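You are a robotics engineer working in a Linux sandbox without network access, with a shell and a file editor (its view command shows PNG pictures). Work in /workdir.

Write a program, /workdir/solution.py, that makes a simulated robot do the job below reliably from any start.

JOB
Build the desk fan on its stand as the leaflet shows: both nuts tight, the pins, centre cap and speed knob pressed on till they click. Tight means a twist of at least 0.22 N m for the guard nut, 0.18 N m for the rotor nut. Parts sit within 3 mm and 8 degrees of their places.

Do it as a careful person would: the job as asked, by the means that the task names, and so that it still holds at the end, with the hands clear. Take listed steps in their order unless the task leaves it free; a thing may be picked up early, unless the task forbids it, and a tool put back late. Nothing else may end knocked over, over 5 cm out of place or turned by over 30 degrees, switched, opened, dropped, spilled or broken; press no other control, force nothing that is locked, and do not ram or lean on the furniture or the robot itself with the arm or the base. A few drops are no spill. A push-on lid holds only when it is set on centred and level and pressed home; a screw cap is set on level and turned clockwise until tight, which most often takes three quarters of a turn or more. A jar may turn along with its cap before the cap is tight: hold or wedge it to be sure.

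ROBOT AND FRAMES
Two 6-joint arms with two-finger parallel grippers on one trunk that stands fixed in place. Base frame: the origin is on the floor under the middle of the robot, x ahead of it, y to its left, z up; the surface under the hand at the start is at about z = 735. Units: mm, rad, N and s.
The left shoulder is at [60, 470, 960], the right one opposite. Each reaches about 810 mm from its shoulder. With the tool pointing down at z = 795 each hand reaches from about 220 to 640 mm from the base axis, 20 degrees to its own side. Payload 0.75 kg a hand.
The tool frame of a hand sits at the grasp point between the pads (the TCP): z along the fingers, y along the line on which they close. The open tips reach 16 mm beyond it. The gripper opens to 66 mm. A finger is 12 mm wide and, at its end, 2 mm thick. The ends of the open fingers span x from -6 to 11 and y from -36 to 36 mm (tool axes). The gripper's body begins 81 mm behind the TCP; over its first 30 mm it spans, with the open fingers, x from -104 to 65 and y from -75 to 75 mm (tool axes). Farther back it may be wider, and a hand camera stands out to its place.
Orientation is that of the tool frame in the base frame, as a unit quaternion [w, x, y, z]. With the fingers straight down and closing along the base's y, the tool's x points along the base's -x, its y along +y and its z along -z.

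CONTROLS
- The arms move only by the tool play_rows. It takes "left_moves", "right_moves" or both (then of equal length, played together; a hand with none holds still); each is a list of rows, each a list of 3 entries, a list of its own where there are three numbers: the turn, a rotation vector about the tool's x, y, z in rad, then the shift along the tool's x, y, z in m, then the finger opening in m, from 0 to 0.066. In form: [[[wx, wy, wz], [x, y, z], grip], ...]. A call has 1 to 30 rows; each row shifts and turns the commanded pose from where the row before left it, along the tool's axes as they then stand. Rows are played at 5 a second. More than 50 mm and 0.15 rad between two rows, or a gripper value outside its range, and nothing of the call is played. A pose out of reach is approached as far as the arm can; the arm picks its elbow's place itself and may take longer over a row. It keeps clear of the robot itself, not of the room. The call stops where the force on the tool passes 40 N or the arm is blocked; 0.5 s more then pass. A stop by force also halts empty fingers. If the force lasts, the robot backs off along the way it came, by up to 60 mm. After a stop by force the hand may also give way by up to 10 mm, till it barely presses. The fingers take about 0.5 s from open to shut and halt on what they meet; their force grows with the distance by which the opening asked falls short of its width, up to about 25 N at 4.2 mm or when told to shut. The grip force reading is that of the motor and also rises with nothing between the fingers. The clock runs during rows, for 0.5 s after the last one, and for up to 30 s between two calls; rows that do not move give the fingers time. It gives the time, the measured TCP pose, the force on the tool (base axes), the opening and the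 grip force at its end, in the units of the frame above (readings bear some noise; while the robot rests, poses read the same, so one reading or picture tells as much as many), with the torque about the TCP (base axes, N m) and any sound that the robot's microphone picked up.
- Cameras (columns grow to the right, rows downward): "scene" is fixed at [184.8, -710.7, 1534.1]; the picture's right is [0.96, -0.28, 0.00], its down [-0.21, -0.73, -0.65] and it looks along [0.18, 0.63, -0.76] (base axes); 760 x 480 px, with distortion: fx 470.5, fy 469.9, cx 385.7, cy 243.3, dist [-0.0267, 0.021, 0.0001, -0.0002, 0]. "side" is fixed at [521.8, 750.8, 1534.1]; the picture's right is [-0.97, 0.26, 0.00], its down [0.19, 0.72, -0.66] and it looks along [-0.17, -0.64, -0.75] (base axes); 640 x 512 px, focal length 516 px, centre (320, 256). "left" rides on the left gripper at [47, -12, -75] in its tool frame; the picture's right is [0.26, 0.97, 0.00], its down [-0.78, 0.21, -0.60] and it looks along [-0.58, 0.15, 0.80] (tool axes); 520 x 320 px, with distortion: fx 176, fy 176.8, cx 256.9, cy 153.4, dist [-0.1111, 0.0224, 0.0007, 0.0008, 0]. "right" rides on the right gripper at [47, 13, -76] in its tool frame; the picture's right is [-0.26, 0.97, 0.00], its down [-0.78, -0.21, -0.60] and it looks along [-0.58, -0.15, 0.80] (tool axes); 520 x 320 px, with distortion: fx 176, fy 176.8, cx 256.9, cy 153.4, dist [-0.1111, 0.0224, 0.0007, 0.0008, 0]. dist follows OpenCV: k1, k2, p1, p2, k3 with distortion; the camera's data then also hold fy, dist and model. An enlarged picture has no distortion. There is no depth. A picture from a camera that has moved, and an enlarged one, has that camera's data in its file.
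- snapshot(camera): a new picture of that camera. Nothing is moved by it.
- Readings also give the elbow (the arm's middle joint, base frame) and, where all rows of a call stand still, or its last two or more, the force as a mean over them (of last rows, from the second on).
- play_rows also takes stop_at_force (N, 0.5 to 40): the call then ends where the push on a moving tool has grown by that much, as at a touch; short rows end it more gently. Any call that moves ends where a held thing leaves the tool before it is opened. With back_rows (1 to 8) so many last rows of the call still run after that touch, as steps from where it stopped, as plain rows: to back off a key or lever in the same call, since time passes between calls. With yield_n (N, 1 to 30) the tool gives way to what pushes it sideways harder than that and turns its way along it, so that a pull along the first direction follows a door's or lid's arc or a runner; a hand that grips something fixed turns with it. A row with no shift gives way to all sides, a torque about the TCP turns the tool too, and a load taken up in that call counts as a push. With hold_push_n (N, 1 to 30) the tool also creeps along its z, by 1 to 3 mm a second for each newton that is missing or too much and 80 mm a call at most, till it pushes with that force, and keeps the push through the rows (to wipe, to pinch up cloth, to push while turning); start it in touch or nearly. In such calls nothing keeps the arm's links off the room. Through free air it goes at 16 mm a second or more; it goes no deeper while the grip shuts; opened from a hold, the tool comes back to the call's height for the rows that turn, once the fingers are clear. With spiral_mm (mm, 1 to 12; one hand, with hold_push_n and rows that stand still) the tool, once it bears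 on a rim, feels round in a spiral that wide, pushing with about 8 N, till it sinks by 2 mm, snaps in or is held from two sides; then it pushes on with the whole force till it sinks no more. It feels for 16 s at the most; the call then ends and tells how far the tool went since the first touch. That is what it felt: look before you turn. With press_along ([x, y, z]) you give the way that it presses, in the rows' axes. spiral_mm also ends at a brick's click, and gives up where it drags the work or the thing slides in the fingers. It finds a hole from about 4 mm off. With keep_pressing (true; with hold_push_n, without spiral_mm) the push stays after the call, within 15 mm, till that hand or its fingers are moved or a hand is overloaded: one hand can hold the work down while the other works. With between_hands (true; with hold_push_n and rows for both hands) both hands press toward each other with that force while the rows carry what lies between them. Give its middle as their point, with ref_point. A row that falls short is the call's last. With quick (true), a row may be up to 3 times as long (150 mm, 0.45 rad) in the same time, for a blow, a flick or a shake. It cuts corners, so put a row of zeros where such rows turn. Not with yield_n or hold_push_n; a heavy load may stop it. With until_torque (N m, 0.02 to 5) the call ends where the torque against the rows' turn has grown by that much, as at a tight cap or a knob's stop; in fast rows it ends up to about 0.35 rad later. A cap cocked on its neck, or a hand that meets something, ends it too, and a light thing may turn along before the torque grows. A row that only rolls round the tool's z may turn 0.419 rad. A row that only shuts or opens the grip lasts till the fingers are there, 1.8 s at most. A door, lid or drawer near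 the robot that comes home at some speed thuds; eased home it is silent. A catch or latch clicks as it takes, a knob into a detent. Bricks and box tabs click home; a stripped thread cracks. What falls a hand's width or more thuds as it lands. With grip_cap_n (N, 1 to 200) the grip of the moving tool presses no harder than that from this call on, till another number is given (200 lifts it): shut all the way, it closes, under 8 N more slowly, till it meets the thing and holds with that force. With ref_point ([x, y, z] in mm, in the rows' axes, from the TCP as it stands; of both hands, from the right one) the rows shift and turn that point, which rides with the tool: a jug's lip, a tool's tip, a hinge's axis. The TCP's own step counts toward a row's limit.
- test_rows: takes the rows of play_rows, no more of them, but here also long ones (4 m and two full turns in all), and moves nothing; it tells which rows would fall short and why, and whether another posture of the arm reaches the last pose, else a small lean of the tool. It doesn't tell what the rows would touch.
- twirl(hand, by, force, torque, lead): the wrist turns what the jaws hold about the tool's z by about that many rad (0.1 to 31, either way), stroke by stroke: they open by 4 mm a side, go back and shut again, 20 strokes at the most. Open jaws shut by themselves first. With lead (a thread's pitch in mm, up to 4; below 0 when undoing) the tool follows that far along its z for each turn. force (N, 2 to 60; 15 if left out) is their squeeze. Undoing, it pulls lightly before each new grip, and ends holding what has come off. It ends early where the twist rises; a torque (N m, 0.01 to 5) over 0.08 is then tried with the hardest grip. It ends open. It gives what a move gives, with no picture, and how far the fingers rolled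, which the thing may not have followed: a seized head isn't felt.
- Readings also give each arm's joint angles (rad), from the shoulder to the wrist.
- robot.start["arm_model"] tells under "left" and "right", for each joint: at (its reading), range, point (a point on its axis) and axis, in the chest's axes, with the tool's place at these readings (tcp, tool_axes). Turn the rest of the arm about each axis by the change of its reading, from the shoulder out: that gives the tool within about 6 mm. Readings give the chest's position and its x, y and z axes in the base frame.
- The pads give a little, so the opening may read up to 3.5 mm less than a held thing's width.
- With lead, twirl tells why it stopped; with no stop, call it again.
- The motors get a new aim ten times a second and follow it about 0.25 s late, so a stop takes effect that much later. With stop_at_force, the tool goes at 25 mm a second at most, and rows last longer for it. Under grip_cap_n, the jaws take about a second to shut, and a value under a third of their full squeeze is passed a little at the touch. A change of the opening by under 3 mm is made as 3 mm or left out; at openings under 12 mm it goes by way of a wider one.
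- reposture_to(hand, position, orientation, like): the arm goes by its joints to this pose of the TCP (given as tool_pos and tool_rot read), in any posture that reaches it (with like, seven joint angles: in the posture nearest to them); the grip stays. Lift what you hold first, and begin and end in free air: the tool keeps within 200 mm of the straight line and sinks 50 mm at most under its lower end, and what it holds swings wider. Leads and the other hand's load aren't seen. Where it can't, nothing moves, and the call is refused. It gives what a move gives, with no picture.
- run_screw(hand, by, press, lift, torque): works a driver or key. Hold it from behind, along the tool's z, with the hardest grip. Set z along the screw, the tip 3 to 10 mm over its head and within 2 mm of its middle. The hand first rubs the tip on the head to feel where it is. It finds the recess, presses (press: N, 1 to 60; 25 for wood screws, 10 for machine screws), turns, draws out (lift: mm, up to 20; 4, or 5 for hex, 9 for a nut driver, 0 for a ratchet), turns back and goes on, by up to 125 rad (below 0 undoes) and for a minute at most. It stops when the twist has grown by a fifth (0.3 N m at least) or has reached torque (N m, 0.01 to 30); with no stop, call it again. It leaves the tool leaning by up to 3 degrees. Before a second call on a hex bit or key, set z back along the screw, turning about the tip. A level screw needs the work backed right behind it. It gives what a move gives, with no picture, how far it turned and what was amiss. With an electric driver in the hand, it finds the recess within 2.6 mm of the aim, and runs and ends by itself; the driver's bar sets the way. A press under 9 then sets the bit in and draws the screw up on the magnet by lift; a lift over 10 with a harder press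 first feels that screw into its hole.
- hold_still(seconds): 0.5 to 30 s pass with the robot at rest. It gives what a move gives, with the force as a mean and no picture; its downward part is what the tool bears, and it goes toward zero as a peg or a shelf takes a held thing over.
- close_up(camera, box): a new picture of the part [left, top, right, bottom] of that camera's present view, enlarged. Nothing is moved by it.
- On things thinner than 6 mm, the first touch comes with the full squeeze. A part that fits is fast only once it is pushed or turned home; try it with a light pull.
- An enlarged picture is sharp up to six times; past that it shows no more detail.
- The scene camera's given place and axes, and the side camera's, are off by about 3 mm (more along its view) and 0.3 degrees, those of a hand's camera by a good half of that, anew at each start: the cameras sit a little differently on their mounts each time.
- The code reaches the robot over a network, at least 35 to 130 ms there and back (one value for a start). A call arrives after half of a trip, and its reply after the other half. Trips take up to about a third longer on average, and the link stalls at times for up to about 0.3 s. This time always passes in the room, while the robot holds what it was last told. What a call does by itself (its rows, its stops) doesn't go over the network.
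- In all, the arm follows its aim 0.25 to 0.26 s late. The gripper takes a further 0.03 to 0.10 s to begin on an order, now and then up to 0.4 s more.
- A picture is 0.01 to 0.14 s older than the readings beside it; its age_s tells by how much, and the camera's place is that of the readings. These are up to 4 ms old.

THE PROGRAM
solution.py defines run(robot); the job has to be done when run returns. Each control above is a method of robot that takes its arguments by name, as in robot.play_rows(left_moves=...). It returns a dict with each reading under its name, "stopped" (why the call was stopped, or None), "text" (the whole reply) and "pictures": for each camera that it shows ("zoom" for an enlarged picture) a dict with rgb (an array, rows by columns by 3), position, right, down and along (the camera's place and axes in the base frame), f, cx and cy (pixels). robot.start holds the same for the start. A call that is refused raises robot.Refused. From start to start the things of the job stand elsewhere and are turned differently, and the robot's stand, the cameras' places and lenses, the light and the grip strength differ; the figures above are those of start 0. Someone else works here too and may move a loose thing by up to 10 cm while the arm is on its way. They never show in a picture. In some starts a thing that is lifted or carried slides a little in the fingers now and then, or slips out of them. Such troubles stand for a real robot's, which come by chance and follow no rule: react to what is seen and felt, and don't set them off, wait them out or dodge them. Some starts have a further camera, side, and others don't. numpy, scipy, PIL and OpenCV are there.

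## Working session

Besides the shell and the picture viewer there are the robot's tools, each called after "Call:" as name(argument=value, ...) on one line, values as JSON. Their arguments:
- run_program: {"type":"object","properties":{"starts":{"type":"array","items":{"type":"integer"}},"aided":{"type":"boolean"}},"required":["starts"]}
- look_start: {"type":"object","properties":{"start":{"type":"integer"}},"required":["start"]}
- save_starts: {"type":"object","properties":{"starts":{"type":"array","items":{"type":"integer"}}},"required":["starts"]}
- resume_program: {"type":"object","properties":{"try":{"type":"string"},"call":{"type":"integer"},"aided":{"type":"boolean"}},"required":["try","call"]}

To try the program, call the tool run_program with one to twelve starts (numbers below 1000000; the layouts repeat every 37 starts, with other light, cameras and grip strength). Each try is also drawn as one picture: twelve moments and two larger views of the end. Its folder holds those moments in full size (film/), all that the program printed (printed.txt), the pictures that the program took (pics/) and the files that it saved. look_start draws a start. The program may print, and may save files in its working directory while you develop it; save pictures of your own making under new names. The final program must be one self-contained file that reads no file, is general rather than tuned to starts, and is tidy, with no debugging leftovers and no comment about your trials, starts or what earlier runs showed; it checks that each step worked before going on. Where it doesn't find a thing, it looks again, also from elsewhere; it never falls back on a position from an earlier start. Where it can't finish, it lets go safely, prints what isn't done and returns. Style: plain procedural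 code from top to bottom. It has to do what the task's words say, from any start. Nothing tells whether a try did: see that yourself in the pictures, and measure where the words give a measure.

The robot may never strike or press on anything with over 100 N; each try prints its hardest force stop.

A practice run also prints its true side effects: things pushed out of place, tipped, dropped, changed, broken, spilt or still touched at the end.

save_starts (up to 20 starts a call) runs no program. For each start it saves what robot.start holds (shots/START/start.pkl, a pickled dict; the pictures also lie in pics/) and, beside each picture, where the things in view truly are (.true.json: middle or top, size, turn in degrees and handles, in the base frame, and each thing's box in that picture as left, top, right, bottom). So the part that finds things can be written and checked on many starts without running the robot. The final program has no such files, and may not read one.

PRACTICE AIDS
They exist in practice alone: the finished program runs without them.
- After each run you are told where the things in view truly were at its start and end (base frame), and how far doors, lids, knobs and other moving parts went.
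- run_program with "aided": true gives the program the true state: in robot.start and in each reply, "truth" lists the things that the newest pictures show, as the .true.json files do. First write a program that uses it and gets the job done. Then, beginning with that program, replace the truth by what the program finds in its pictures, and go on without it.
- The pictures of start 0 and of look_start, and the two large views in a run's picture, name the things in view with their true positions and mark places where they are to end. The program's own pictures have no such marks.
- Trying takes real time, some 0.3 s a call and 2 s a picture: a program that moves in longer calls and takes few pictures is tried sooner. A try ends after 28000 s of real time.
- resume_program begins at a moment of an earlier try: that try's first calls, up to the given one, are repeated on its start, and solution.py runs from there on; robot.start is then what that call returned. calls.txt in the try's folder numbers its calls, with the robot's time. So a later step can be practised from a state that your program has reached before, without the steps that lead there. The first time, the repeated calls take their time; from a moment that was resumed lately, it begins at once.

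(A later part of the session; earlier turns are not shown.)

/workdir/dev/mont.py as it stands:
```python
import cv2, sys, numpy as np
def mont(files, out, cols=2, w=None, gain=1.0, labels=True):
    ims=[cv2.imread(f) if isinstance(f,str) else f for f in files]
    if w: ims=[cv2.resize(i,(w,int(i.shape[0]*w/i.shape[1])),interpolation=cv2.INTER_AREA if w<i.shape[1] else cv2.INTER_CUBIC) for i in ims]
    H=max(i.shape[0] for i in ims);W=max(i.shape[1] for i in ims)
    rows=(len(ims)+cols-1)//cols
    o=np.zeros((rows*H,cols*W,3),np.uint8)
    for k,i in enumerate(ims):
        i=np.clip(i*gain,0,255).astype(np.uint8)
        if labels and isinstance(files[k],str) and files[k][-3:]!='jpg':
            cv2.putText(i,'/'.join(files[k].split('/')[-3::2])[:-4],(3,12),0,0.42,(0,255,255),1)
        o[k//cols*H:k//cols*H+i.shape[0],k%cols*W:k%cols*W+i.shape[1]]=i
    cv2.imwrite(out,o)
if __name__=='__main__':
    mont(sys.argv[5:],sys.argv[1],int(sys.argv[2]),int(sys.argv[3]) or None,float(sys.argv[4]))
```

```bash
cd /workdir; cat dev/src/50_motion.py dev/src/55_looking.py dev/src/57_survey.py
```

```text
# ---------------------------------------------------------------- moving an arm

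# the joints that a small correction may move together
JOINT_SETS = ([0, 1, 2, 3, 4, 5], [0, 2, 3, 4, 5], [0, 1, 3, 4, 5], [0, 3, 4, 5], [0, 2, 5], [2, 4], [0, 5])


def joints_to(hand, T, slack=0.0):
    """What the joints will read when the tool truly stands at T; NaN where they pass their limits by over slack."""
    q = joints_for(hand, T @ inv(NODES[hand]["pose"])) - NODES[hand + " arm"]["pose"]
    return np.where(((q > LOWEST - slack) & (q < HIGHEST + slack)).all(-1, keepdims=True), q, np.nan)


def true_tool(hand, q):
    return tool_at(hand, q + NODES[hand + " arm"]["pose"]) @ NODES[hand]["pose"]


def between(A, B, step=10.0):
    """Poses on the straight way from A to B, without A."""
    way = gap(A, B)
    n = int(np.ceil(max(norm(way[:3]) / step, norm(way[3:]) * 250 / step, 1e-6)))
    return [nudged(A, way * k / n) for k in range(1, n + 1)]


def send(hand, aims, opening=None, **options):
    """Plays joint aims, split into rows that are short enough."""
    arm, rows = ARMS[hand], []
    arm["opening"] = arm["opening"] if opening is None else opening
    for aim in aims:
        for n in itertools.count(1):
            poses = [tool_at(hand, arm["aim"] + (aim - arm["aim"]) * k / n) for k in range(n + 1)]
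            piece = [row_between(A, B, arm["opening"]) for A, B in zip(poses, poses[1:])]
            if all(norm(turn) < 0.145 and norm(shift) < 0.045 for turn, shift, _ in piece):
                break
        rows, arm["aim"] = rows + piece, aim
    for k in range(0, len(rows), 30):
        reply = JOB.robot.play_rows(**{hand + "_moves": rows[k:k + 30]}, **options)
        take_readings(reply)
        if reply["stopped"]:
            arm["aim"] = arm["q"]
            break
    return reply


def rebase(hand, known=False):
    """In free air the aim lies within the joints' play, on a side that may be known; all beyond is drift."""
    arm, play = ARMS[hand], play_at(ARMS[hand]["q"])
    arm["side"] = np.where(known, arm["side"], np.clip((arm["aim"] - arm["q"] - SAG) / play, -1, 1))
    arm["aim"] = arm["q"] + SAG + arm["side"] * play


def lead(hand, path, opening=None, rest=0):
    """Leads the joints along a path of readings, with aims that are ahead of it by their play."""
    arm, aims = ARMS[hand], []
    for last, q in zip([arm["q"]] + path, path):
        arm["side"] = arm["side"] + np.clip(abs(q - last) / 0.002, 0, 1) * (np.sign(q - last) - arm["side"])
        aims.append(q + SAG + arm["side"] * play_at(q))
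    return send(hand, aims + aims[-1:] * rest, opening)


def follow(hand, path, opening=None, rest=0):
    """Moves through free air."""
    arm, start = ARMS[hand], ARMS[hand]["q"]
    reply = lead(hand, path, opening, rest)
    if reply["stopped"]:
        raise Trouble(f"the {hand} arm was stopped: {reply['stopped']}")
    known = abs(arm["q"] - start) > 0.0015
    if len(path) == 1:
        arm["side"] = np.sign(arm["q"] - start)
    rebase(hand, known)
    if "out of reach" in reply["text"] and norm(gap(tool_at(hand, arm["q"]), tool_at(hand, path[-1]))[:3]) > 5:
        raise Trouble(f"the {hand} arm fell short")


def path_through(hand, poses):
    path = joints_to(hand, np.array(poses), 0.06)
    if np.isnan(path).any():
        raise Trouble(f"out of the {hand} arm's reach")
    return list(path)


def slide_to(hand, T, step=15.0, opening=None, rest=0):
    return follow(hand, path_through(hand, between(where(hand), T, step)), opening, rest)


def push_to(hand, T, step=3.0):
    """Like slide_to, but the tool may be held back on its way."""
    lead(hand, path_through(hand, between(where(hand), T, step)), rest=1)


def bear(hand, force, point=TIP, sideways=(0, 0)):
    """Makes the soft joints press this point of the tool down, and sideways, with so many N and with nothing else."""
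    arm = ARMS[hand]
    J = jacobian(hand, arm["q"], apply(tool_at(hand, arm["q"]), point))[:3]
    twist = np.r_[sideways, -force] @ J / 1000 / STIFFNESS
    arm["side"] = np.clip(2 * twist / play_at(arm["q"]), -1, 1)
    aim = arm["q"] + SAG + arm["side"] * play_at(arm["q"]) + twist
    rows = 1 + int(norm(gap(tool_at(hand, arm["aim"]), tool_at(hand, aim))[:3]) / 6)
    return send(hand, [*np.linspace(arm["aim"], aim, rows + 1)[1:], aim])


def press(hand, point, forces, sink, over=None):
    """Bears down with one force after the other, till something clicks, or the tool's point has sunk by so many mm
    or slips aside. The point may be kept over a place."""
    start = apply(where(hand), point)
    for force in forces:
        now = apply(where(hand), point)
        astray = (now - (start if over is None else over))[:2]
        if JOB.clicks or start[2] - now[2] >= sink or norm(astray) > 4:
            break
        if bear(hand, force, point, -1.2 * astray * (over is not None))["stopped"]:
            break
        say("bear", force, ARMS[hand]["force"], apply(where(hand), point) - (start if over is None else over))  # dev


def settle(hand, T, within=(0.7, 1.5, 0.8), point=(0, 0, 0)):
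    """Corrects the tool until its point is at T within so many mm sideways, mm in height and degrees. Gives up where
    something holds the tool up."""
    arm, heights = ARMS[hand], [0, 0]
    weights = 1 / np.array([within[0]] * 2 + [within[1]] + [within[2] * DEG] * 3)
    for _ in range(6):
        miss = gap(where(hand) @ frame(point), T @ frame(point))
        if norm(miss[:3]) > 20:
            raise Trouble(f"the {hand} hand is far from where it should be")
        if norm(miss[:2]) < within[0] and abs(miss[2]) < within[1] and norm(miss[3:]) < within[2] * DEG:
            return True
        heights.append(-miss[2])
        if min(heights[-3:]) > within[1] and heights[-1] > 0.7 * heights[-3]:
            break
        miss[2] *= not -within[1] < miss[2] < 0
        J = jacobian(hand, arm["q"], apply(tool_at(hand, arm["q"]), point)) * weights[:, None]
        steps, costs = np.zeros((len(JOINT_SETS), 6)), []
        for step, free in zip(steps, JOINT_SETS):
            step[free] = np.linalg.solve(J[:, free].T @ J[:, free] + np.eye(len(free)) / 0.03 ** 2,
                                         J[:, free].T @ (miss * weights))
            doubt = (0.15 * play_at(arm["q"]) * abs(np.sign(step) - arm["side"]) + 0.0004) * (step != 0)
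            costs.append(norm(miss * weights - J @ step) ** 2 + norm(J * doubt) ** 2)
        follow(hand, [arm["q"] + 0.8 * steps[np.argmin(costs)]])
    return False


def set_fingers(hand, opening, wait=2, **options):
    return send(hand, [ARMS[hand]["aim"]] * wait, opening, **options)


# ---------------------------------------------------------------- looking

def shape_of(name):
    return SHAPES[NODES[name]["kind"]]


def parts():
    return [name for name, node in NODES.items() if "kind" in node]


def mounted():
    return [name for name in parts() if NODES[name]["parent"] not in (None, *HANDS)]


def corners_of(name):
    return apply(where(name), shape_of(name)["edges"][:, :3])


def whole_view(camera):
    return dict(CAMERAS[camera], pose=where(camera + " camera"))


def zoom(camera, points, margin=0.0):
    """An enlarged picture of the points and margin mm around them, or None if they are out of view."""
    view = whole_view(camera)
    depth = apply(inv(view["pose"]), points)[:, 2]
    uv = project(view, points)[depth > 20]
    if not in_view(view, uv).any():
        return None
    pad = view["f"] * margin / depth[depth > 20].min()
    low, high = np.clip(uv.min(0) - pad, 0, view["size"]), np.clip(uv.max(0) + pad, 0, view["size"])
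    half = view["size"] * np.clip(((high - low) / view["size"]).max(), 1 / 6, 1) / 2
    middle = np.clip((low + high) / 2, half, view["size"] - half)
    box = [int(round(v)) for v in (*(middle - half), *(middle + half))]
    picture = JOB.robot.close_up(camera=camera, box=box)["pictures"]["zoom"]
    return dict(view_of(picture, view["pose"]), camera=camera)


def arm_shape(hand):
    """The arm's links and the gripper's body, as far as they hide things from another camera."""
    shape, body = new_shape(), new_shape()
    T, points, _ = linkage(hand, ARMS[hand]["q"] + NODES[hand + " arm"]["pose"])
    for a, b, r in ((points[0] - (0, 0, 150), points[0], 70), (points[0], points[2], 55), (points[2], points[3], 40),
                    (apply(T, (0, 0, -235)), apply(T, (0, 0, -110)), 42)):
        add_tube(shape, a, b, r)
    for x0, x1, y in ((-30, 30, 76), (-106, 65, 25)):
        add_block(body, rectangle(x0, x1, -y, y, -81), (0, 0, -60))
    return joined((shape, np.eye(4)), (body, T))


def robot_parts(camera):
    """The pairs of shape and pose with which the robot may hide things from the camera."""
    return ([(finger_shape(ARMS[hand]["width"]), where(hand)) for hand in HANDS]
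            + [(arm_shape(hand), np.eye(4)) for hand in HANDS if hand != camera])


def screen_for(name, view):
    """All else that may hide the part in this view."""
    eye, target = view["pose"][:3, 3], where(name)[:3, 3]
    placed = robot_parts(view["camera"])
    for other in parts():
        X = where(other)
        share = np.clip((X[:3, 3] - target) @ (eye - target) / norm(eye - target) ** 2, 0, 1)
        sizes = sum(norm(shape_of(n)["edges"][:, :3], axis=1).max() for n in (name, other))
        if other != name and norm(target + share * (eye - target) - X[:3, 3]) < sizes:
            placed.append((shape_of(other), X))
    return joined(*placed)


def measure(name, view, drifts=(), least=0.62, shape=None):
    """Fits the part in the view and, if it is clearly there, takes that in. Where it fits badly, the part may
    have moved by one of the drifts. Gives the fit, or None."""
    if view is None:
        return None
    view["pose"] = where(view["camera"] + " camera")
    X, A = relative(name, view["camera"] + " camera")
    distance = norm(X[:3, 3] - view["pose"][:3, 3])
    sight = unit(X[:3, 3] - view["pose"][:3, 3])
    size = np.ptp((shape or shape_of(name))["edges"][:, :3], axis=0).max()
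    noise = spread(0.12, max(0.15, 20 / size))
    noise[:3, :3] += np.outer(sight, sight) * (max(0.003, 0.25 / size) * distance) ** 2
    if NODES[name].get("kind") in ROUND:
        noise[3:, 3:] += np.outer(X[:3, 2], X[:3, 2]) * 0.1 ** 2
    screen, best = None if shape else screen_for(name, view), {"match": -1}
    for drift in (np.zeros((6, 6)), *drifts):
        cov = A @ JOB.cov @ A.T + turned(drift, where(NODES[name]["parent"])[:3, :3])
        found = fit(shape or shape_of(name), X, 1.5 * cov + noise, [view], screen)
        if best["match"] < 0 or found["match"] > best["match"] + 0.05 or best["surprise"] > 30:
            best = dict(found, drift=drift)
        if best["count"] <= 25 or best["match"] > 0.8 and best["surprise"] < 30:
            break
    good = best["match"] > least and best["count"] > 25 and best["surprise"] < 40
    seen(name, view, shape or shape_of(name), best, screen, good, X)  # dev
    if good:
        loosen(name, best["drift"])
        damp = np.linalg.inv(np.eye(6) + best["info"] @ noise)
        learn(relative(name, view["camera"] + " camera")[1], damp @ best["info"], damp @ best["pull"])
    return best if good else None


def look(camera, name, *drifts, least=0.62):
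    X, A = relative(name, camera + " camera")
    doubt = np.sqrt(np.trace((A @ JOB.cov @ A.T + sum(drifts[:1]))[:3, :3]))
    return measure(name, zoom(camera, corners_of(name), 3 + 2 * doubt), drifts, least)


def on_top(mm, deg):
    """How a thing may drift that stays on what it rests on."""
    return spread((mm, mm, 0), (0, 0, deg))


def fixed_cameras():
    return [camera for camera in CAMERAS if camera not in HANDS]


def find_own_fingers(hand):
    """Where the hand's camera sits, from the outline of the open fingers."""
    shape = dict(finger_shape(ARMS[hand]["width"]), blocks=[])
    return measure(hand, zoom(hand, apply(where(hand), shape["edges"][:, :3]), 3), (), 0.6, shape)


# ---------------------------------------------------------------- finding the parts on the table

CORNER, CELL, CELLS = np.array([150, -640]), np.array([350, 272]), (2, 5)  # the table is searched cell by cell
GRID = np.moveaxis(np.indices(CELL * CELLS), 0, -1) + CORNER
# kind: how many there are; a mark (place, ring radius, colour, radius and colour of a ring around it); yaws to try
LOOKS = {"stand": (1, (0, 0, 96), 15, "dark", 31, "white", np.arange(18) * 20),
         "rear guard": (1, (0, 0, 43), 89, "white", 116, "wood", np.arange(6) * 15),
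         "front guard": (1, (0, 0, 16), 89, "white", 116, "wood", np.arange(6) * 15),
         "rack": (1, (0, 0, 18), 14, "black", 72, "wood", np.arange(9) * 20),
         "cover": (1, (0, 0, 15), 21, "teal", 36, "wood", [0]),
         "blade": (4, (40, -5, 9), 12, "teal", 30, "wood", np.arange(12) * 30),
         "cap": (1, (0, 0, 10), 14, "teal", 26, "wood", [0]),
         "hub": (1, (0, 0, 18), 22, "white", 36, "wood", np.arange(3) * 30),
         "guard nut": (1, (0, 0, 12), 21, "grey", 34, "wood", [0]),
         "rotor nut": (1, (0, 0, 18), 9, "grey", 21, "wood", [0]),
         "knob": (1, (0, 0, 15), 9, "black", 20, "wood", [0]),
         "spacer": (1, (0, 0, 7), 7.5, "brass", 17, "wood", [0]),
         "pin": (4, (0, 0, 6), 3.5, "orange", 14, "wood", np.arange(8) * 45)}


def grown(mask, by):
    return cv2.distanceTransform(np.uint8(~mask), cv2.DIST_L2, 3) <= by * 1.001


def top_view(camera, eye, tiles):
    """The tiles as one picture that looks straight down from the eye, with a pixel for each mm of the table."""
    points = np.dstack([GRID, np.full(GRID.shape[:2], JOB.table + 8)])
    rgb, inmost = np.zeros(points.shape, np.uint8), np.zeros(GRID.shape[:2])
    for tile in tiles:
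        uv = np.float32(project(tile, points))
        inside = np.minimum(uv, tile["size"] - 1 - uv).min(-1)
        rgb[inside > inmost] = np.maximum(cv2.remap(tile["rgb"], uv, None, cv2.INTER_LINEAR), 1)[inside > inmost]
        inmost = np.maximum(inmost, inside)
    masks = colours_in(rgb)
    bare = masks["wood"] & masks["bright"]
    if camera == "scene":
        JOB.edge = CORNER[0] + np.argmax(bare.mean(1) > 0.4 * bare.mean(1).max())
    return dict(masks, filled=grown(~bare, 2), camera=camera, rgb=rgb, size=(CELL * CELLS)[::-1], dist=None,
                pose=frame(eye, np.array([[0, 1, 0], [1, 0, 0], [0, 0, -1]])), f=eye[2] - JOB.table - 8,
                centre=(eye[:2] - CORNER)[::-1])


def scan(camera):
    view, tiles = whole_view(camera), []
    eye = view["pose"][:3, 3]
    for cell in np.ndindex(CELLS):
        (x0, y0), (x1, y1) = CORNER + CELL * cell, CORNER + CELL * cell + CELL
        corners = rectangle(x0, x1, y0, y1, JOB.table + 8)
        if camera not in HANDS or norm(corners.mean(0) - eye) < 560:
            tiles.append(zoom(camera, corners, 2))
    return top_view(camera, eye, [tile for tile in tiles if tile])


def colours_in(rgb):
    """A mask for each colour, judged against the table's wood so that the light and the camera do not matter."""
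    r, g, b = np.moveaxis(np.log(cv2.blur(np.float32(rgb), (3, 3)) + 6), -1, 0)
    warm = (r - g > 0.06) & (b - g < -0.15) & (g > 3.7)
    red, blue, light = (x - np.median(np.r_[x[warm], 0]) for x in (r - g, b - g, g))
    plain = (abs(red + 0.25) < 0.13) & (blue > 0.22) & (rgb[..., 1] > 0)
    return {"wood": (abs(red) < 0.1) & (abs(blue) < 0.18) & (light > -1.1),
            "teal": (red < -0.45) & (abs(blue - 0.32) < 0.17), "brass": (blue < -0.2) & (red < 0.3),
            "orange": (red > 0.2) & (blue < 0.05) & (blue > -2.8 * red),
            "white": plain & (light > 0.22), "dark": plain & (light < 0.22),
            "grey": plain & (abs(light + 0.15) < 0.45), "black": plain & (light < -0.35), "bright": light > -0.5}


def ring_mean(mask, radius):
    n = int(radius + 3)
    kernel = np.float32(np.maximum(2 - abs(np.hypot(*np.mgrid[-n:n + 1, -n:n + 1]) - radius), 0))
    return cv2.filter2D(np.float32(mask), -1, kernel / kernel.sum(), borderType=cv2.BORDER_CONSTANT)


def resting(kind):
    """A part's pose on the table, at the origin."""
    return frame((0, 0, JOB.table + 6.45), about_y(PI / 2)) if kind == "pin" else upright(z=JOB.table)


def marks_in(view, kind):
    """Where the kind's mark shows in the top view, the clearest first."""
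    _, mark, inner, colour, outer, around, _ = LOOKS[kind]
    z = apply(resting(kind), mark)[2]
    scale = view["f"] / (view["pose"][2, 3] - z)
    inside, outside = ring_mean(view[colour], inner * scale), ring_mean(view[around], outer * scale)
    score = cv2.GaussianBlur(inside * (0.4 + outside), (0, 0), 2)
    peaks = (score == cv2.dilate(score, np.ones((int(min(outer, 30)) | 1,) * 2))) & (inside > 0.4) & (outside > 0.22)
    return on_level(view, np.argwhere(peaks)[np.argsort(-score[peaks]), ::-1], z)


def pose_at(view, kind, seed, screen):
    """The best fit of a part of that kind that has its mark near the seed, if about half of it shows."""
    _, mark, *_, yaws = LOOKS[kind]
    reach, turn = (28, 28, 1.5) if kind == "rack" else (5, 5, 1.5), np.ptp(yaws[:2]) / 2.5 + 0.1
    fits = []
    for yaw in yaws:
        X = upright(yaw=yaw * DEG) @ resting(kind)
        arm = X[:3, :3] @ mark
        X, cov = frame(seed - arm, X[:3, :3]), carried(spread(reach, (0.4, 0.4, turn)), -arm)
        start = search(SHAPES[kind], X, cov, [view], screen, 400)
        found = refine(SHAPES[kind], start, X, cov * 2, [view], screen, (4, 3, 2.5, 2.5))
        shown, whole = (sample(SHAPES[kind], found["pose"], view, cover, 1.5)["P"] for cover in (screen, None))
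        u, v = np.round(project(view, apply(found["pose"], shown))).astype(int).T
        filled = view["filled"][v, u].sum() / max(len(u), len(whole) / 2, 1)
        fits.append(dict(found, match=found["match"] * filled ** 2))
    return max(fits, key=lambda f: f["match"] * min(f["count"], 20))


def sightings(view, kind, wanted, taken):
    """Up to so many poses of parts of that kind in the top view, apart from the taken pairs of shape and pose."""
    screen, seeds = joined(*taken, *robot_parts(view["camera"])), marks_in(view, kind)
    seeds = seeds[(distances(joined(*taken), seeds) > 4) & (seeds[:, 0] > JOB.edge - 25)]
    found = []
    for seed in seeds[:wanted + 4]:
        if all(norm(apply(f["pose"], LOOKS[kind][1]) - seed) > 20 for f in found):
            f = pose_at(view, kind, seed, screen)
            say("  seed", kind, seed.round(), round(f["match"], 2), round(f["count"]))  # dev
            found += [f] if f["match"] > 0.6 and f["count"] > 10 else []
        if sum(f["match"] > 0.8 for f in found) == wanted:
            break
    return [f["pose"] for f in sorted(found, key=lambda f: -f["match"])[:wanted]]
```

```bash
cd /workdir; awk '/===== pin 4/{f=1} f' runs/033_start18/log.txt | cut -c1-260 | head -120
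```

```text
1309.2 c1540 ===== pin 4
1309.2 c1540 PLAN pin 4 right cost 6.46 False [ 400. -116.  741.] tilt [36. 35.]
1326.0 c1543   see 887 right pin 4 m0.93 n84 s2  [ 1.7 -0.9  1.8] [-0.1 -0.   0. ]
1327.5 c1545   see 888 right pin 4 m0.93 n80 s0  [ 0.1 -0.3  0.7] [-0.8 -0.8  0. ]
1331.1 c1548 grip pin 4 11.2 [-0.68 -0.49  0.03]
1332.7 c1550   see 889 right pin 4 m0.89 n80 s1  [0.6 0.2 1.6] [ 1.   0.1 -0.5]
1340.2 c1551   < play_rows stopped in row 30 (right hand): the held thing left the tool; the commanded pose is now the measured one []
1340.2 c1551 TROUBLE the right arm was stopped: stopped in row 30 (right hand): the held thing left the tool; the commanded pose is now the measured one
1349.0 c1558   see 890 scene stand m0.78 n218 s1  [ 0.   1.1 -0.4] [ 0.  -0.1 -0. ]
1349.0 c1559   see 891 side stand m0.79 n289 s0  [ 0.5  0.8 -1.5] [ 0.  0. -0.]
1349.0 c1560   see 892 scene front guard m0.77 n635 s11  [-0.1 -1.   0.1] [ 0. -0.  0.]
1349.0 c1561   see 893 side front guard m0.78 n633 s6  [-0.4 -1.   0.8] [0. 0. 0.]
1349.0 c1562   see 894 scene cap m0.97 n71 s0  [ 0.  -0.6  0.5] [ 0.1  0.  -1.2]
1349.0 c1562 GONE ['pin 4']
1349.0 c1572   seed pin [ 366. -212.  741.] 0.73 18
1349.0 c1572   seed pin [307. 390. 741.] 0.03 8
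1349.0 c1572 PLAN pin 4 right cost 4.90 False [ 324. -140.  741.] tilt [0. 0.]
1362.6 c1574   see 895 right pin 4 m0.38 n80 s2 BAD [1.6 1.8 0.1] [  0.7  -0.2 -11.1]
1362.6 c1575 SEARCH pin 4 right 0.4288366700860658 66.0 [ 6.17 -9.72  0.06 -0.    0.    3.07]
1362.6 c1575 TROUBLE the pin 4 is not where it was
1373.7 c1582   see 896 scene stand m0.79 n218 s1  [ 0.   1.1 -0.4] [ 0.  -0.1 -0. ]
1373.7 c1583   see 897 side stand m0.80 n289 s0  [ 0.5  0.8 -1.5] [ 0.  0. -0.]
1373.7 c1584   see 898 scene front guard m0.76 n635 s10  [-0.1 -1.1  0.2] [-0. -0.  0.]
1373.7 c1585   see 899 side front guard m0.78 n633 s5  [-0.4 -1.   0.8] [0. 0. 0.]
1373.7 c1586   see 900 scene cap m0.97 n71 s0  [ 0.  -0.8  0.7] [ 0.1  0.  -1.6]
1373.7 c1586 GONE ['pin 4']
1373.7 c1596   seed pin [ 366. -212.  741.] 0.73 18
1373.7 c1596   seed pin [307. 390. 741.] 0.05 11
1373.7 c1596 PLAN pin 4 right cost 4.83 False [ 325. -141.  741.] tilt [0. 0.]
1385.6 c1598   see 901 right pin 4 m0.38 n79 s4 BAD [2.7 0.6 0.1] [ -0.9   0.5 -16.1]
1385.6 c1599 SEARCH pin 4 right 0.3825684664348862 77.0 [ 6.07 -9.78 -0.15  0.   -0.    2.95]
1385.6 c1599 TROUBLE the pin 4 is not where it was
1394.9 c1606   see 902 scene stand m0.78 n218 s0  [ 0.   1.  -0.4] [ 0.  -0.1 -0. ]
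1394.9 c1607   see 903 side stand m0.81 n291 s0  [ 0.5  0.8 -1.5] [ 0.  0. -0.]
1394.9 c1608   see 904 scene front guard m0.76 n634 s9  [-0.1 -0.9  0.1] [ 0. -0.  0.]
1394.9 c1609   see 905 side front guard m0.78 n632 s4  [-0.4 -1.   0.9] [0. 0. 0.]
1394.9 c1610   see 906 scene cap m0.95 n71 s0  [ 0.  -0.7  0.6] [0.1 0.  0.2]
1394.9 c1610 GONE ['pin 4']
1394.9 c1620   seed pin [ 366. -212.  741.] 0.75 18
1394.9 c1620   seed pin [307. 390. 741.] 0.03 8
1394.9 c1620 PLAN pin 4 right cost 5.05 False [ 325. -140.  741.] tilt [18. 18.]
1406.9 c1622   see 907 right pin 4 m0.35 n79 s1 BAD [ 1.3  0.7 -0. ] [0.4 0.8 6.6]
1406.9 c1623 SEARCH pin 4 right 0.36496570740548734 71.0 [ 4.2   1.05 -0.24  0.    0.   -0.53]
1406.9 c1623 TROUBLE the pin 4 is not where it was
1416.0 c1630   see 908 scene stand m0.78 n218 s0  [ 0.   1.  -0.4] [ 0.  -0.1 -0. ]
1416.0 c1631   see 909 side stand m0.79 n291 s0  [ 0.5  0.8 -1.5] [ 0.  0. -0.]
1416.0 c1632   see 910 scene front guard m0.77 n634 s8  [-0.1 -1.   0.2] [-0. -0.  0.]
1416.0 c1633   see 911 side front guard m0.78 n633 s4  [-0.4 -1.   0.9] [0. 0. 0.]
1416.0 c1634   see 912 scene cap m0.97 n71 s0  [ 0.  -0.6  0.6] [ 0.1  0.  -0.5]
1416.0 c1634 GONE ['pin 4']
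1416.0 c1644   seed pin [ 366. -212.  741.] 0.75 18
1416.0 c1644   seed pin [307. 390. 741.] 0.04 10
1416.0 c1644 PLAN pin 4 right cost 5.18 False [ 350. -116.  741.] tilt [18. 18.]
1429.2 c1646   see 913 right pin 4 m0.60 n75 s5  [ 2.6 -0.   1.1] [ -5.1   1.7 -10.4]
1429.2 c1647 SEARCH pin 4 right 0.5153813482255228 82.0 [  2.18 -12.22   1.24  -0.     0.     2.94]
1431.8 c1649   see 914 right pin 4 m0.56 n78 s2 BAD [ 1.  -1.2  1.7] [  0.5  -0.5 -11.6]
1435.4 c1652 grip pin 4 11.6 [-0.51  0.31  0.67]
1437.0 c1654   see 915 right pin 4 m0.58 n58 s5  [ 0.9  1.6 -1.7] [-5.5 -3.4 -7.4]
1442.0 c1656   see 916 right pin 4 m0.51 n66 s1 BAD [ 0.2 -0.2 -0.2] [ 1.2 -2.  -1.3]
1446.5 c1660   see 917 right pin 4 m0.58 n78 s5 BAD [-1.2 -0.4  2.4] [-1.5 -1.3  1.1]
1446.5 c1660 PLAN pin 4 left cost 2.80 True [501. 153. 884.] tilt [36. 54.]
1455.8 c1663   see 918 left pin 4 m0.58 n73 s1 BAD [ 0.2 -2.8 -0.4] [ 0.2 -1.2 -1.5]
1455.8 c1664 SEARCH pin 4 left 0.5152616144922891 80.0 [-9.72  3.24 -0.41  0.   -0.    3.13]
1455.8 c1664 TROUBLE the pin 4 is not where it was
1465.8 c1671   see 919 scene stand m0.79 n218 s0  [-0.   0.9 -0.4] [ 0.  -0.1 -0. ]
1465.8 c1672   see 920 side stand m0.80 n290 s0  [ 0.5  0.8 -1.4] [ 0.  0. -0.]
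1465.8 c1673   see 921 scene front guard m0.77 n635 s7  [-0.1 -0.9  0.2] [-0.  0.  0.]
1465.8 c1674   see 922 side front guard m0.78 n633 s4  [-0.4 -1.   0.9] [0. 0. 0.]
1465.8 c1675   see 923 scene cap m0.95 n71 s0  [ 0.  -0.7  0.7] [ 0.1  0.  -0.6]
1465.8 c1675 GONE ['pin 4']
1465.8 c1685   seed pin [ 346. -110.  741.] 0.78 20
1465.8 c1685   seed pin [307. 390. 741.] 0.04 12
1465.8 c1685 PLAN pin 4 right cost 4.80 False [ 375. -116.  741.] tilt [0. 0.]
1478.5 c1687   see 924 right pin 4 m0.40 n75 s5 BAD [1.7 0.5 0.2] [  1.8  -1.1 -17.1]
1478.5 c1688 SEARCH pin 4 right 0.4205115177205567 71.0 [ 2.01 -0.04  0.23  0.    0.   -0.49]
1478.5 c1688 TROUBLE the pin 4 is not where it was
1487.9 c1694 end; real 2860
```

```bash
cd /workdir; python dev/mont.py view/a.png 4 400 1.0 runs/033_start18/v889.jpg runs/033_start18/v895.jpg runs/033_start18/v907.jpg runs/033_start18/v913.jpg runs/033_start18/v915.jpg runs/033_start18/v917.jpg runs/033_start18/v918.jpg runs/033_start18/v924.jpg; awk '/===== pin 1/{f=1} f' runs/033_start19/log.txt | cut -c1-260 | head -80
```

```text
1098.9 c1249 ===== pin 1
1098.9 c1249 PLAN pin 1 right cost 4.02 True [450.  44. 885.] tilt [18. 72.]
1115.4 c1251   see 694 right pin 1 m0.90 n75 s2  [-1.   2.6 -1.4] [ 1.4 -0.4 -0.7]
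1117.2 c1253   see 695 right pin 1 m0.85 n78 s1  [ 0.5  0.6 -0.7] [0.8 0.4 0. ]
1121.0 c1256 grip pin 1 11.2 [-0.42  0.62  0.73]
1122.7 c1258   see 696 right pin 1 m0.80 n57 s1  [ 1.5 -0.1 -0.6] [ 0.2  0.6 -0.4]
1128.8 c1260   see 697 right pin 1 m0.78 n66 s0  [-0.1 -0.   0.1] [0.5 0.4 0.8]
1128.8 c1261   see 698 scene stand m0.78 n100 s1  [-0.6 -0.9  0.2] [ 0.  -0.1  0.4]
1128.8 c1262   see 699 side stand m0.82 n334 s3  [0.2 1.3 0.6] [-0.2  0.1 -0.3]
1128.8 c1263   see 700 right stand m0.71 n30 s2  [ 1.3  1.7 -0.3] [ 0.3 -0.2  0. ]
1128.8 c1264   see 701 scene front guard m0.88 n546 s1  [-0.1 -1.   0.7] [-0.1  0.  -0.1]
1128.8 c1265   see 702 scene pin 1 m0.00 n0 s0 BAD [0. 0. 0.] [0. 0. 0.]
1128.8 c1266   see 703 side front guard m0.88 n643 s1  [0.  0.1 0. ] [ 0.1 -0.  -0. ]
1128.8 c1267   see 704 side pin 1 m0.97 n37 s4  [ 1.9 -2.5  0.9] [-0.6  0.1 -0.6]
1128.8 c1268   see 705 right front guard m0.81 n651 s1  [ 0.4 -0.5  0.4] [ 0.1  0.1 -0.2]
1128.8 c1269   see 706 right pin 1 m0.73 n91 s1  [-0.3  0.6 -0.8] [-0.4  0.2 -1.3]
1133.0 c1271   see 707 right pin 1 m0.78 n65 s1  [-0.3  0.7 -0.8] [ 0.8 -0.1 -0.3]
1133.0 c1272   see 708 scene stand m0.77 n84 s0  [-0.6 -0.5  0. ] [ 0.  -0.   0.2]
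1133.0 c1273   see 709 side stand m0.82 n332 s3  [0.3 1.2 0.6] [-0.2  0.1 -0.2]
1133.0 c1274   see 710 right stand m0.72 n17 s0 BAD [-0.   0.2 -0. ] [ 0. -0.  0.]
1133.0 c1275   see 711 scene front guard m0.86 n577 s1  [-0.1 -1.   0.7] [-0.1  0.   0. ]
1133.0 c1276   see 712 scene pin 1 m0.00 n0 s0 BAD [0. 0. 0.] [0. 0. 0.]
1133.0 c1277   see 713 side front guard m0.87 n643 s1  [ 0.   0.1 -0. ] [ 0.1 -0.   0. ]
1133.0 c1278   see 714 side pin 1 m0.95 n41 s1  [ 0.8 -3.  -2.3] [-0.6  0.1 -0.4]
1133.0 c1279   see 715 right front guard m0.74 n635 s4  [ 0.4 -0.2  1.1] [ 0.  -0.1 -0. ]
1133.0 c1280   see 716 right pin 1 m0.76 n93 s0  [-0.2  0.3 -0.5] [ 0.3  0.1 -0.7]
1137.2 c1282   see 717 right pin 1 m0.85 n64 s0  [-0.1  0.3 -0.3] [ 0.7 -0.4 -0.2]
1137.2 c1283   see 718 right stand m0.67 n15 s0 BAD [-0.3  0.1 -0. ] [-0.   0.   0.1]
1137.2 c1284   see 719 right front guard m0.80 n622 s2  [-0.1 -0.2 -0.6] [ 0.  -0.   0.1]
1139.6 c1286 lined up True pin 1 rel [-69.01 -72.11 161.16] [ 0.2 -0.1 30.8]
1141.2 c1287 pushed pin 1 rel [-68.02 -72.37 150.06] [ 1.2 -0.1 31.3]
1141.2 c1288   see 720 right pin 1 m0.84 n55 s3  [-0.1  0.3  0.2] [2.5 1.2 0.7]
1141.2 c1289   see 721 right stand m0.76 n25 s2  [-0.5  1.3  0.6] [-0.  0. -0.]
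1141.2 c1290   see 722 right front guard m0.81 n609 s5  [ 0.5 -0.7 -0.5] [0.1 0.1 0.3]
1141.2 c1290 load pin 1 rel [-68.94 -72.12 150.58] [ 1.8 -1.9 31.1] [0.43 5.34 2.62]
1143.7 c1291 down pin 1 rel [-67.82 -72.39 150.21] [ 0.8 -0.8 30.9]
1145.9 c1292 bear 7 [-8.  -5.2 22. ] [ 0.31  0.54 -2.18]
1151.4 c1296   see 723 scene stand m0.82 n66 s1  [ 0.   1.4 -0.4] [-0.  -0.   0.5]
1151.4 c1297   see 724 side stand m0.80 n341 s6  [1.  0.2 0. ] [-0.2  0.   0.2]
1151.4 c1298   see 725 right stand m0.71 n32 s0  [-0.1  0.1 -0. ] [ 0.  -0.   0.1]
1151.4 c1299   see 726 scene front guard m0.84 n558 s8  [-0.5 -0.6  0.3] [-0.1 -0.   0.4]
1151.4 c1300   see 727 side front guard m0.89 n638 s4  [-0.2 -0.1  0.1] [ 0.1 -0.   0.3]
1151.4 c1301   see 728 right front guard m0.80 n628 s2  [ 0.1 -0.3 -0.6] [0.1 0.  0.1]
1151.4 c1302   see 729 right pin 1 m0.82 n84 s2  [-1.8 -1.5 -1.4] [-1.4 -0.   1.5]
1151.4 c1303   see 730 scene pin 1 m0.00 n0 s0 BAD [0. 0. 0.] [0. 0. 0.]
1151.4 c1304   see 731 side pin 1 m0.92 n28 s2  [ 1.  -2.3  0.4] [ 0.3  0.1 -0.8]
1151.4 c1304 DONE pin 1 rel [-69.34 -72.08 148.94] [ 0.9  0.5 31.9] [0.45 3.69 0.92] [True, False, True]
1151.4 c1304 PLAN press right cost 0.66 27.999999999999993
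1155.7 c1305   < play_rows stopped in row 5 (right hand): the force on the tool passed its limit at 40 N (the readings are from after the stop); the commanded pose is now the measured one []
1155.7 c1305 TROUBLE the right arm was stopped: stopped in row 5 (right hand): the force on the tool passed its limit at 40 N (the readings are from after the stop); the commanded pose is now the measured one
1167.2 c1312   see 732 scene stand m0.84 n382 s3  [-2.5 -1.2 -0.9] [ 0.2 -0.1 -3.8]
1167.2 c1313   see 733 side stand m0.81 n323 s1  [-0.3  1.1  0.9] [-0.1  0.1 -0. ]
1167.2 c1314   see 734 scene front guard m0.85 n636 s8  [-0.7 -1.   0.8] [-0.1 -0.   0. ]
1167.2 c1315   see 735 side front guard m0.86 n640 s2  [-0.2  0.3  0. ] [ 0.1 -0.   0. ]
1167.2 c1316   see 736 scene cap m1.00 n35 s6  [ 0.4  0.6 -1.9] [-0. -0.  1.]
1167.2 c1317   see 737 scene pin 2 m0.88 n63 s0  [ 0.   1.4 -1. ] [ 1.3  0.7 -0.7]
1167.2 c1318   see 738 scene pin 3 m0.91 n68 s1  [-0.4 -1.4  1.6] [-1.1 -1.3 -0.8]
1167.2 c1319   see 739 scene pin 4 m0.95 n64 s0  [-0.7 -1.5  1.4] [-0.2  1.5  1.4]
1167.2 c1319 GONE []
1167.2 c1319 PLAN pin 1 left cost 0.30 True [339. 211. 884.] tilt [15. 15.]
1174.1 c1321   see 740 left pin 1 m0.89 n67 s3  [ 1.5 -0.5 -0.9] [-1.   1.3 -1.2]
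1175.5 c1323   see 741 left pin 1 m0.85 n66 s1  [ 0.2 -0.4 -0.6] [-0.7  0.8 -0.1]
1178.5 c1325 grip pin 1 11.5 [-0.75  0.74  0.06]
1180.2 c1327   see 742 left pin 1 m0.83 n60 s0  [ 0.5 -0.1 -0.5] [-0.   0.   1.3]
1182.0 c1328   < play_rows stopped in row 5 (left hand): the force on the tool passed its limit at 40 N (the readings are from after the stop); the commanded pose is now the measured one []
1182.0 c1328 TROUBLE the left arm was stopped: stopped in row 5 (left hand): the force on the tool passed its limit at 40 N (the readings are from after the stop); the commanded pose is now the measured one
1184.3 c1330 TROUBLE no room to put the pin 1 down
1186.7 c1332 TROUBLE no room to put the pin 1 down
1189.1 c1334 TROUBLE no room to put the pin 1 down
1191.6 c1336 TROUBLE no room to put the pin 1 down
1194.0 c1338 end; real 2220
```

View /workdir/view/a.png

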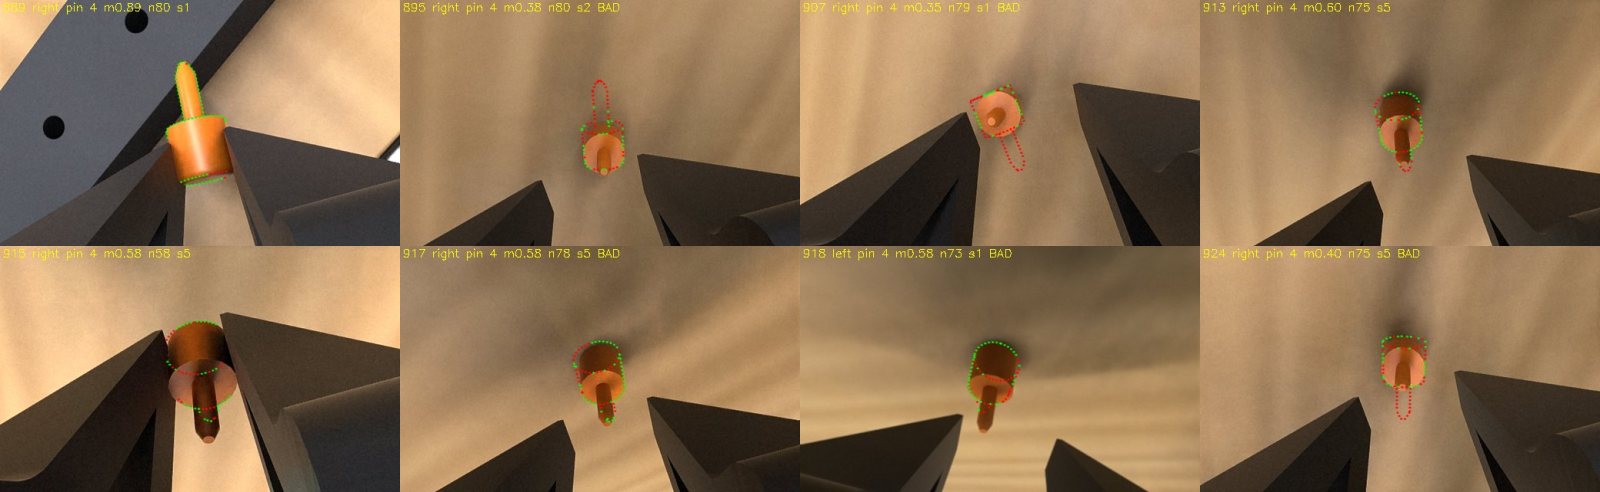

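```bash
cd /workdir; ls runs/033_start19 | grep -v '^v[0-9]' | head -40; ls runs/033_start19/film; grep -n -E '^ *(129[2-9]|130[4-9]|131[0-1]|132[0-9]|133[0-8])\b' runs/033_start19/calls.txt | cut -c1-330
```

```text
calls.txt
ck_blade_1.pkl.gz
ck_blade_2.pkl.gz
ck_blade_3.pkl.gz
ck_blade_4.pkl.gz
ck_cover.pkl.gz
ck_front_guard.pkl.gz
ck_guard_nut.pkl.gz
ck_hub.pkl.gz
ck_knob.pkl.gz
ck_rear_guard.pkl.gz
ck_rotor_nut.pkl.gz
ck_spacer.pkl.gz
ck_stand.pkl.gz
ck_survey.pkl.gz
film
film.png
log.txt
pics
printed.txt
solution.py
state.pkl
00_0s.png
01_37s.png
02_82s.png
03_126s.png
04_178s.png
05_290s.png
06_398s.png
07_605s.png
08_707s.png
09_826s.png
10_1028s.png
11_1194s.png
1292:1292 1145.9 s play_rows
1293:1293 1147.9 s play_rows
1294:1294 1150.2 s play_rows
1295:1295 1151.4 s play_rows
1296:1296 1151.5 s close_up
1297:1297 1151.8 s close_up
1298:1298 1152.1 s close_up
1299:1299 1152.3 s close_up
1304:1304 1153.7 s close_up
1305:1305 1155.7 s play_rows
1306:1306 1156.7 s play_rows
1307:1307 1158.1 s play_rows
1308:1308 1159.1 s play_rows
1309:1309 1160.5 s play_rows
1310:1310 1162.0 s play_rows
1311:1311 1167.2 s play_rows
1320:1320 1174.1 s play_rows
1321:1321 1174.2 s close_up
1322:1322 1175.5 s play_rows
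1323:1323 1175.6 s close_up
1324:1324 1176.9 s play_rows
1325:1325 1178.5 s play_rows
1326:1326 1180.2 s play_rows
1327:1327 1180.2 s close_up
1328:1328 1182.0 s play_rows
1329:1329 1183.0 s play_rows
1330:1330 1184.3 s play_rows
1331:1331 1185.5 s play_rows
1332:1332 1186.7 s play_rows
1333:1333 1187.9 s play_rows
1334:1334 1189.1 s play_rows
1335:1335 1190.4 s play_rows
1336:1336 1191.6 s play_rows
1337:1337 1192.8 s play_rows
1338:1338 1194.0 s play_rows
```

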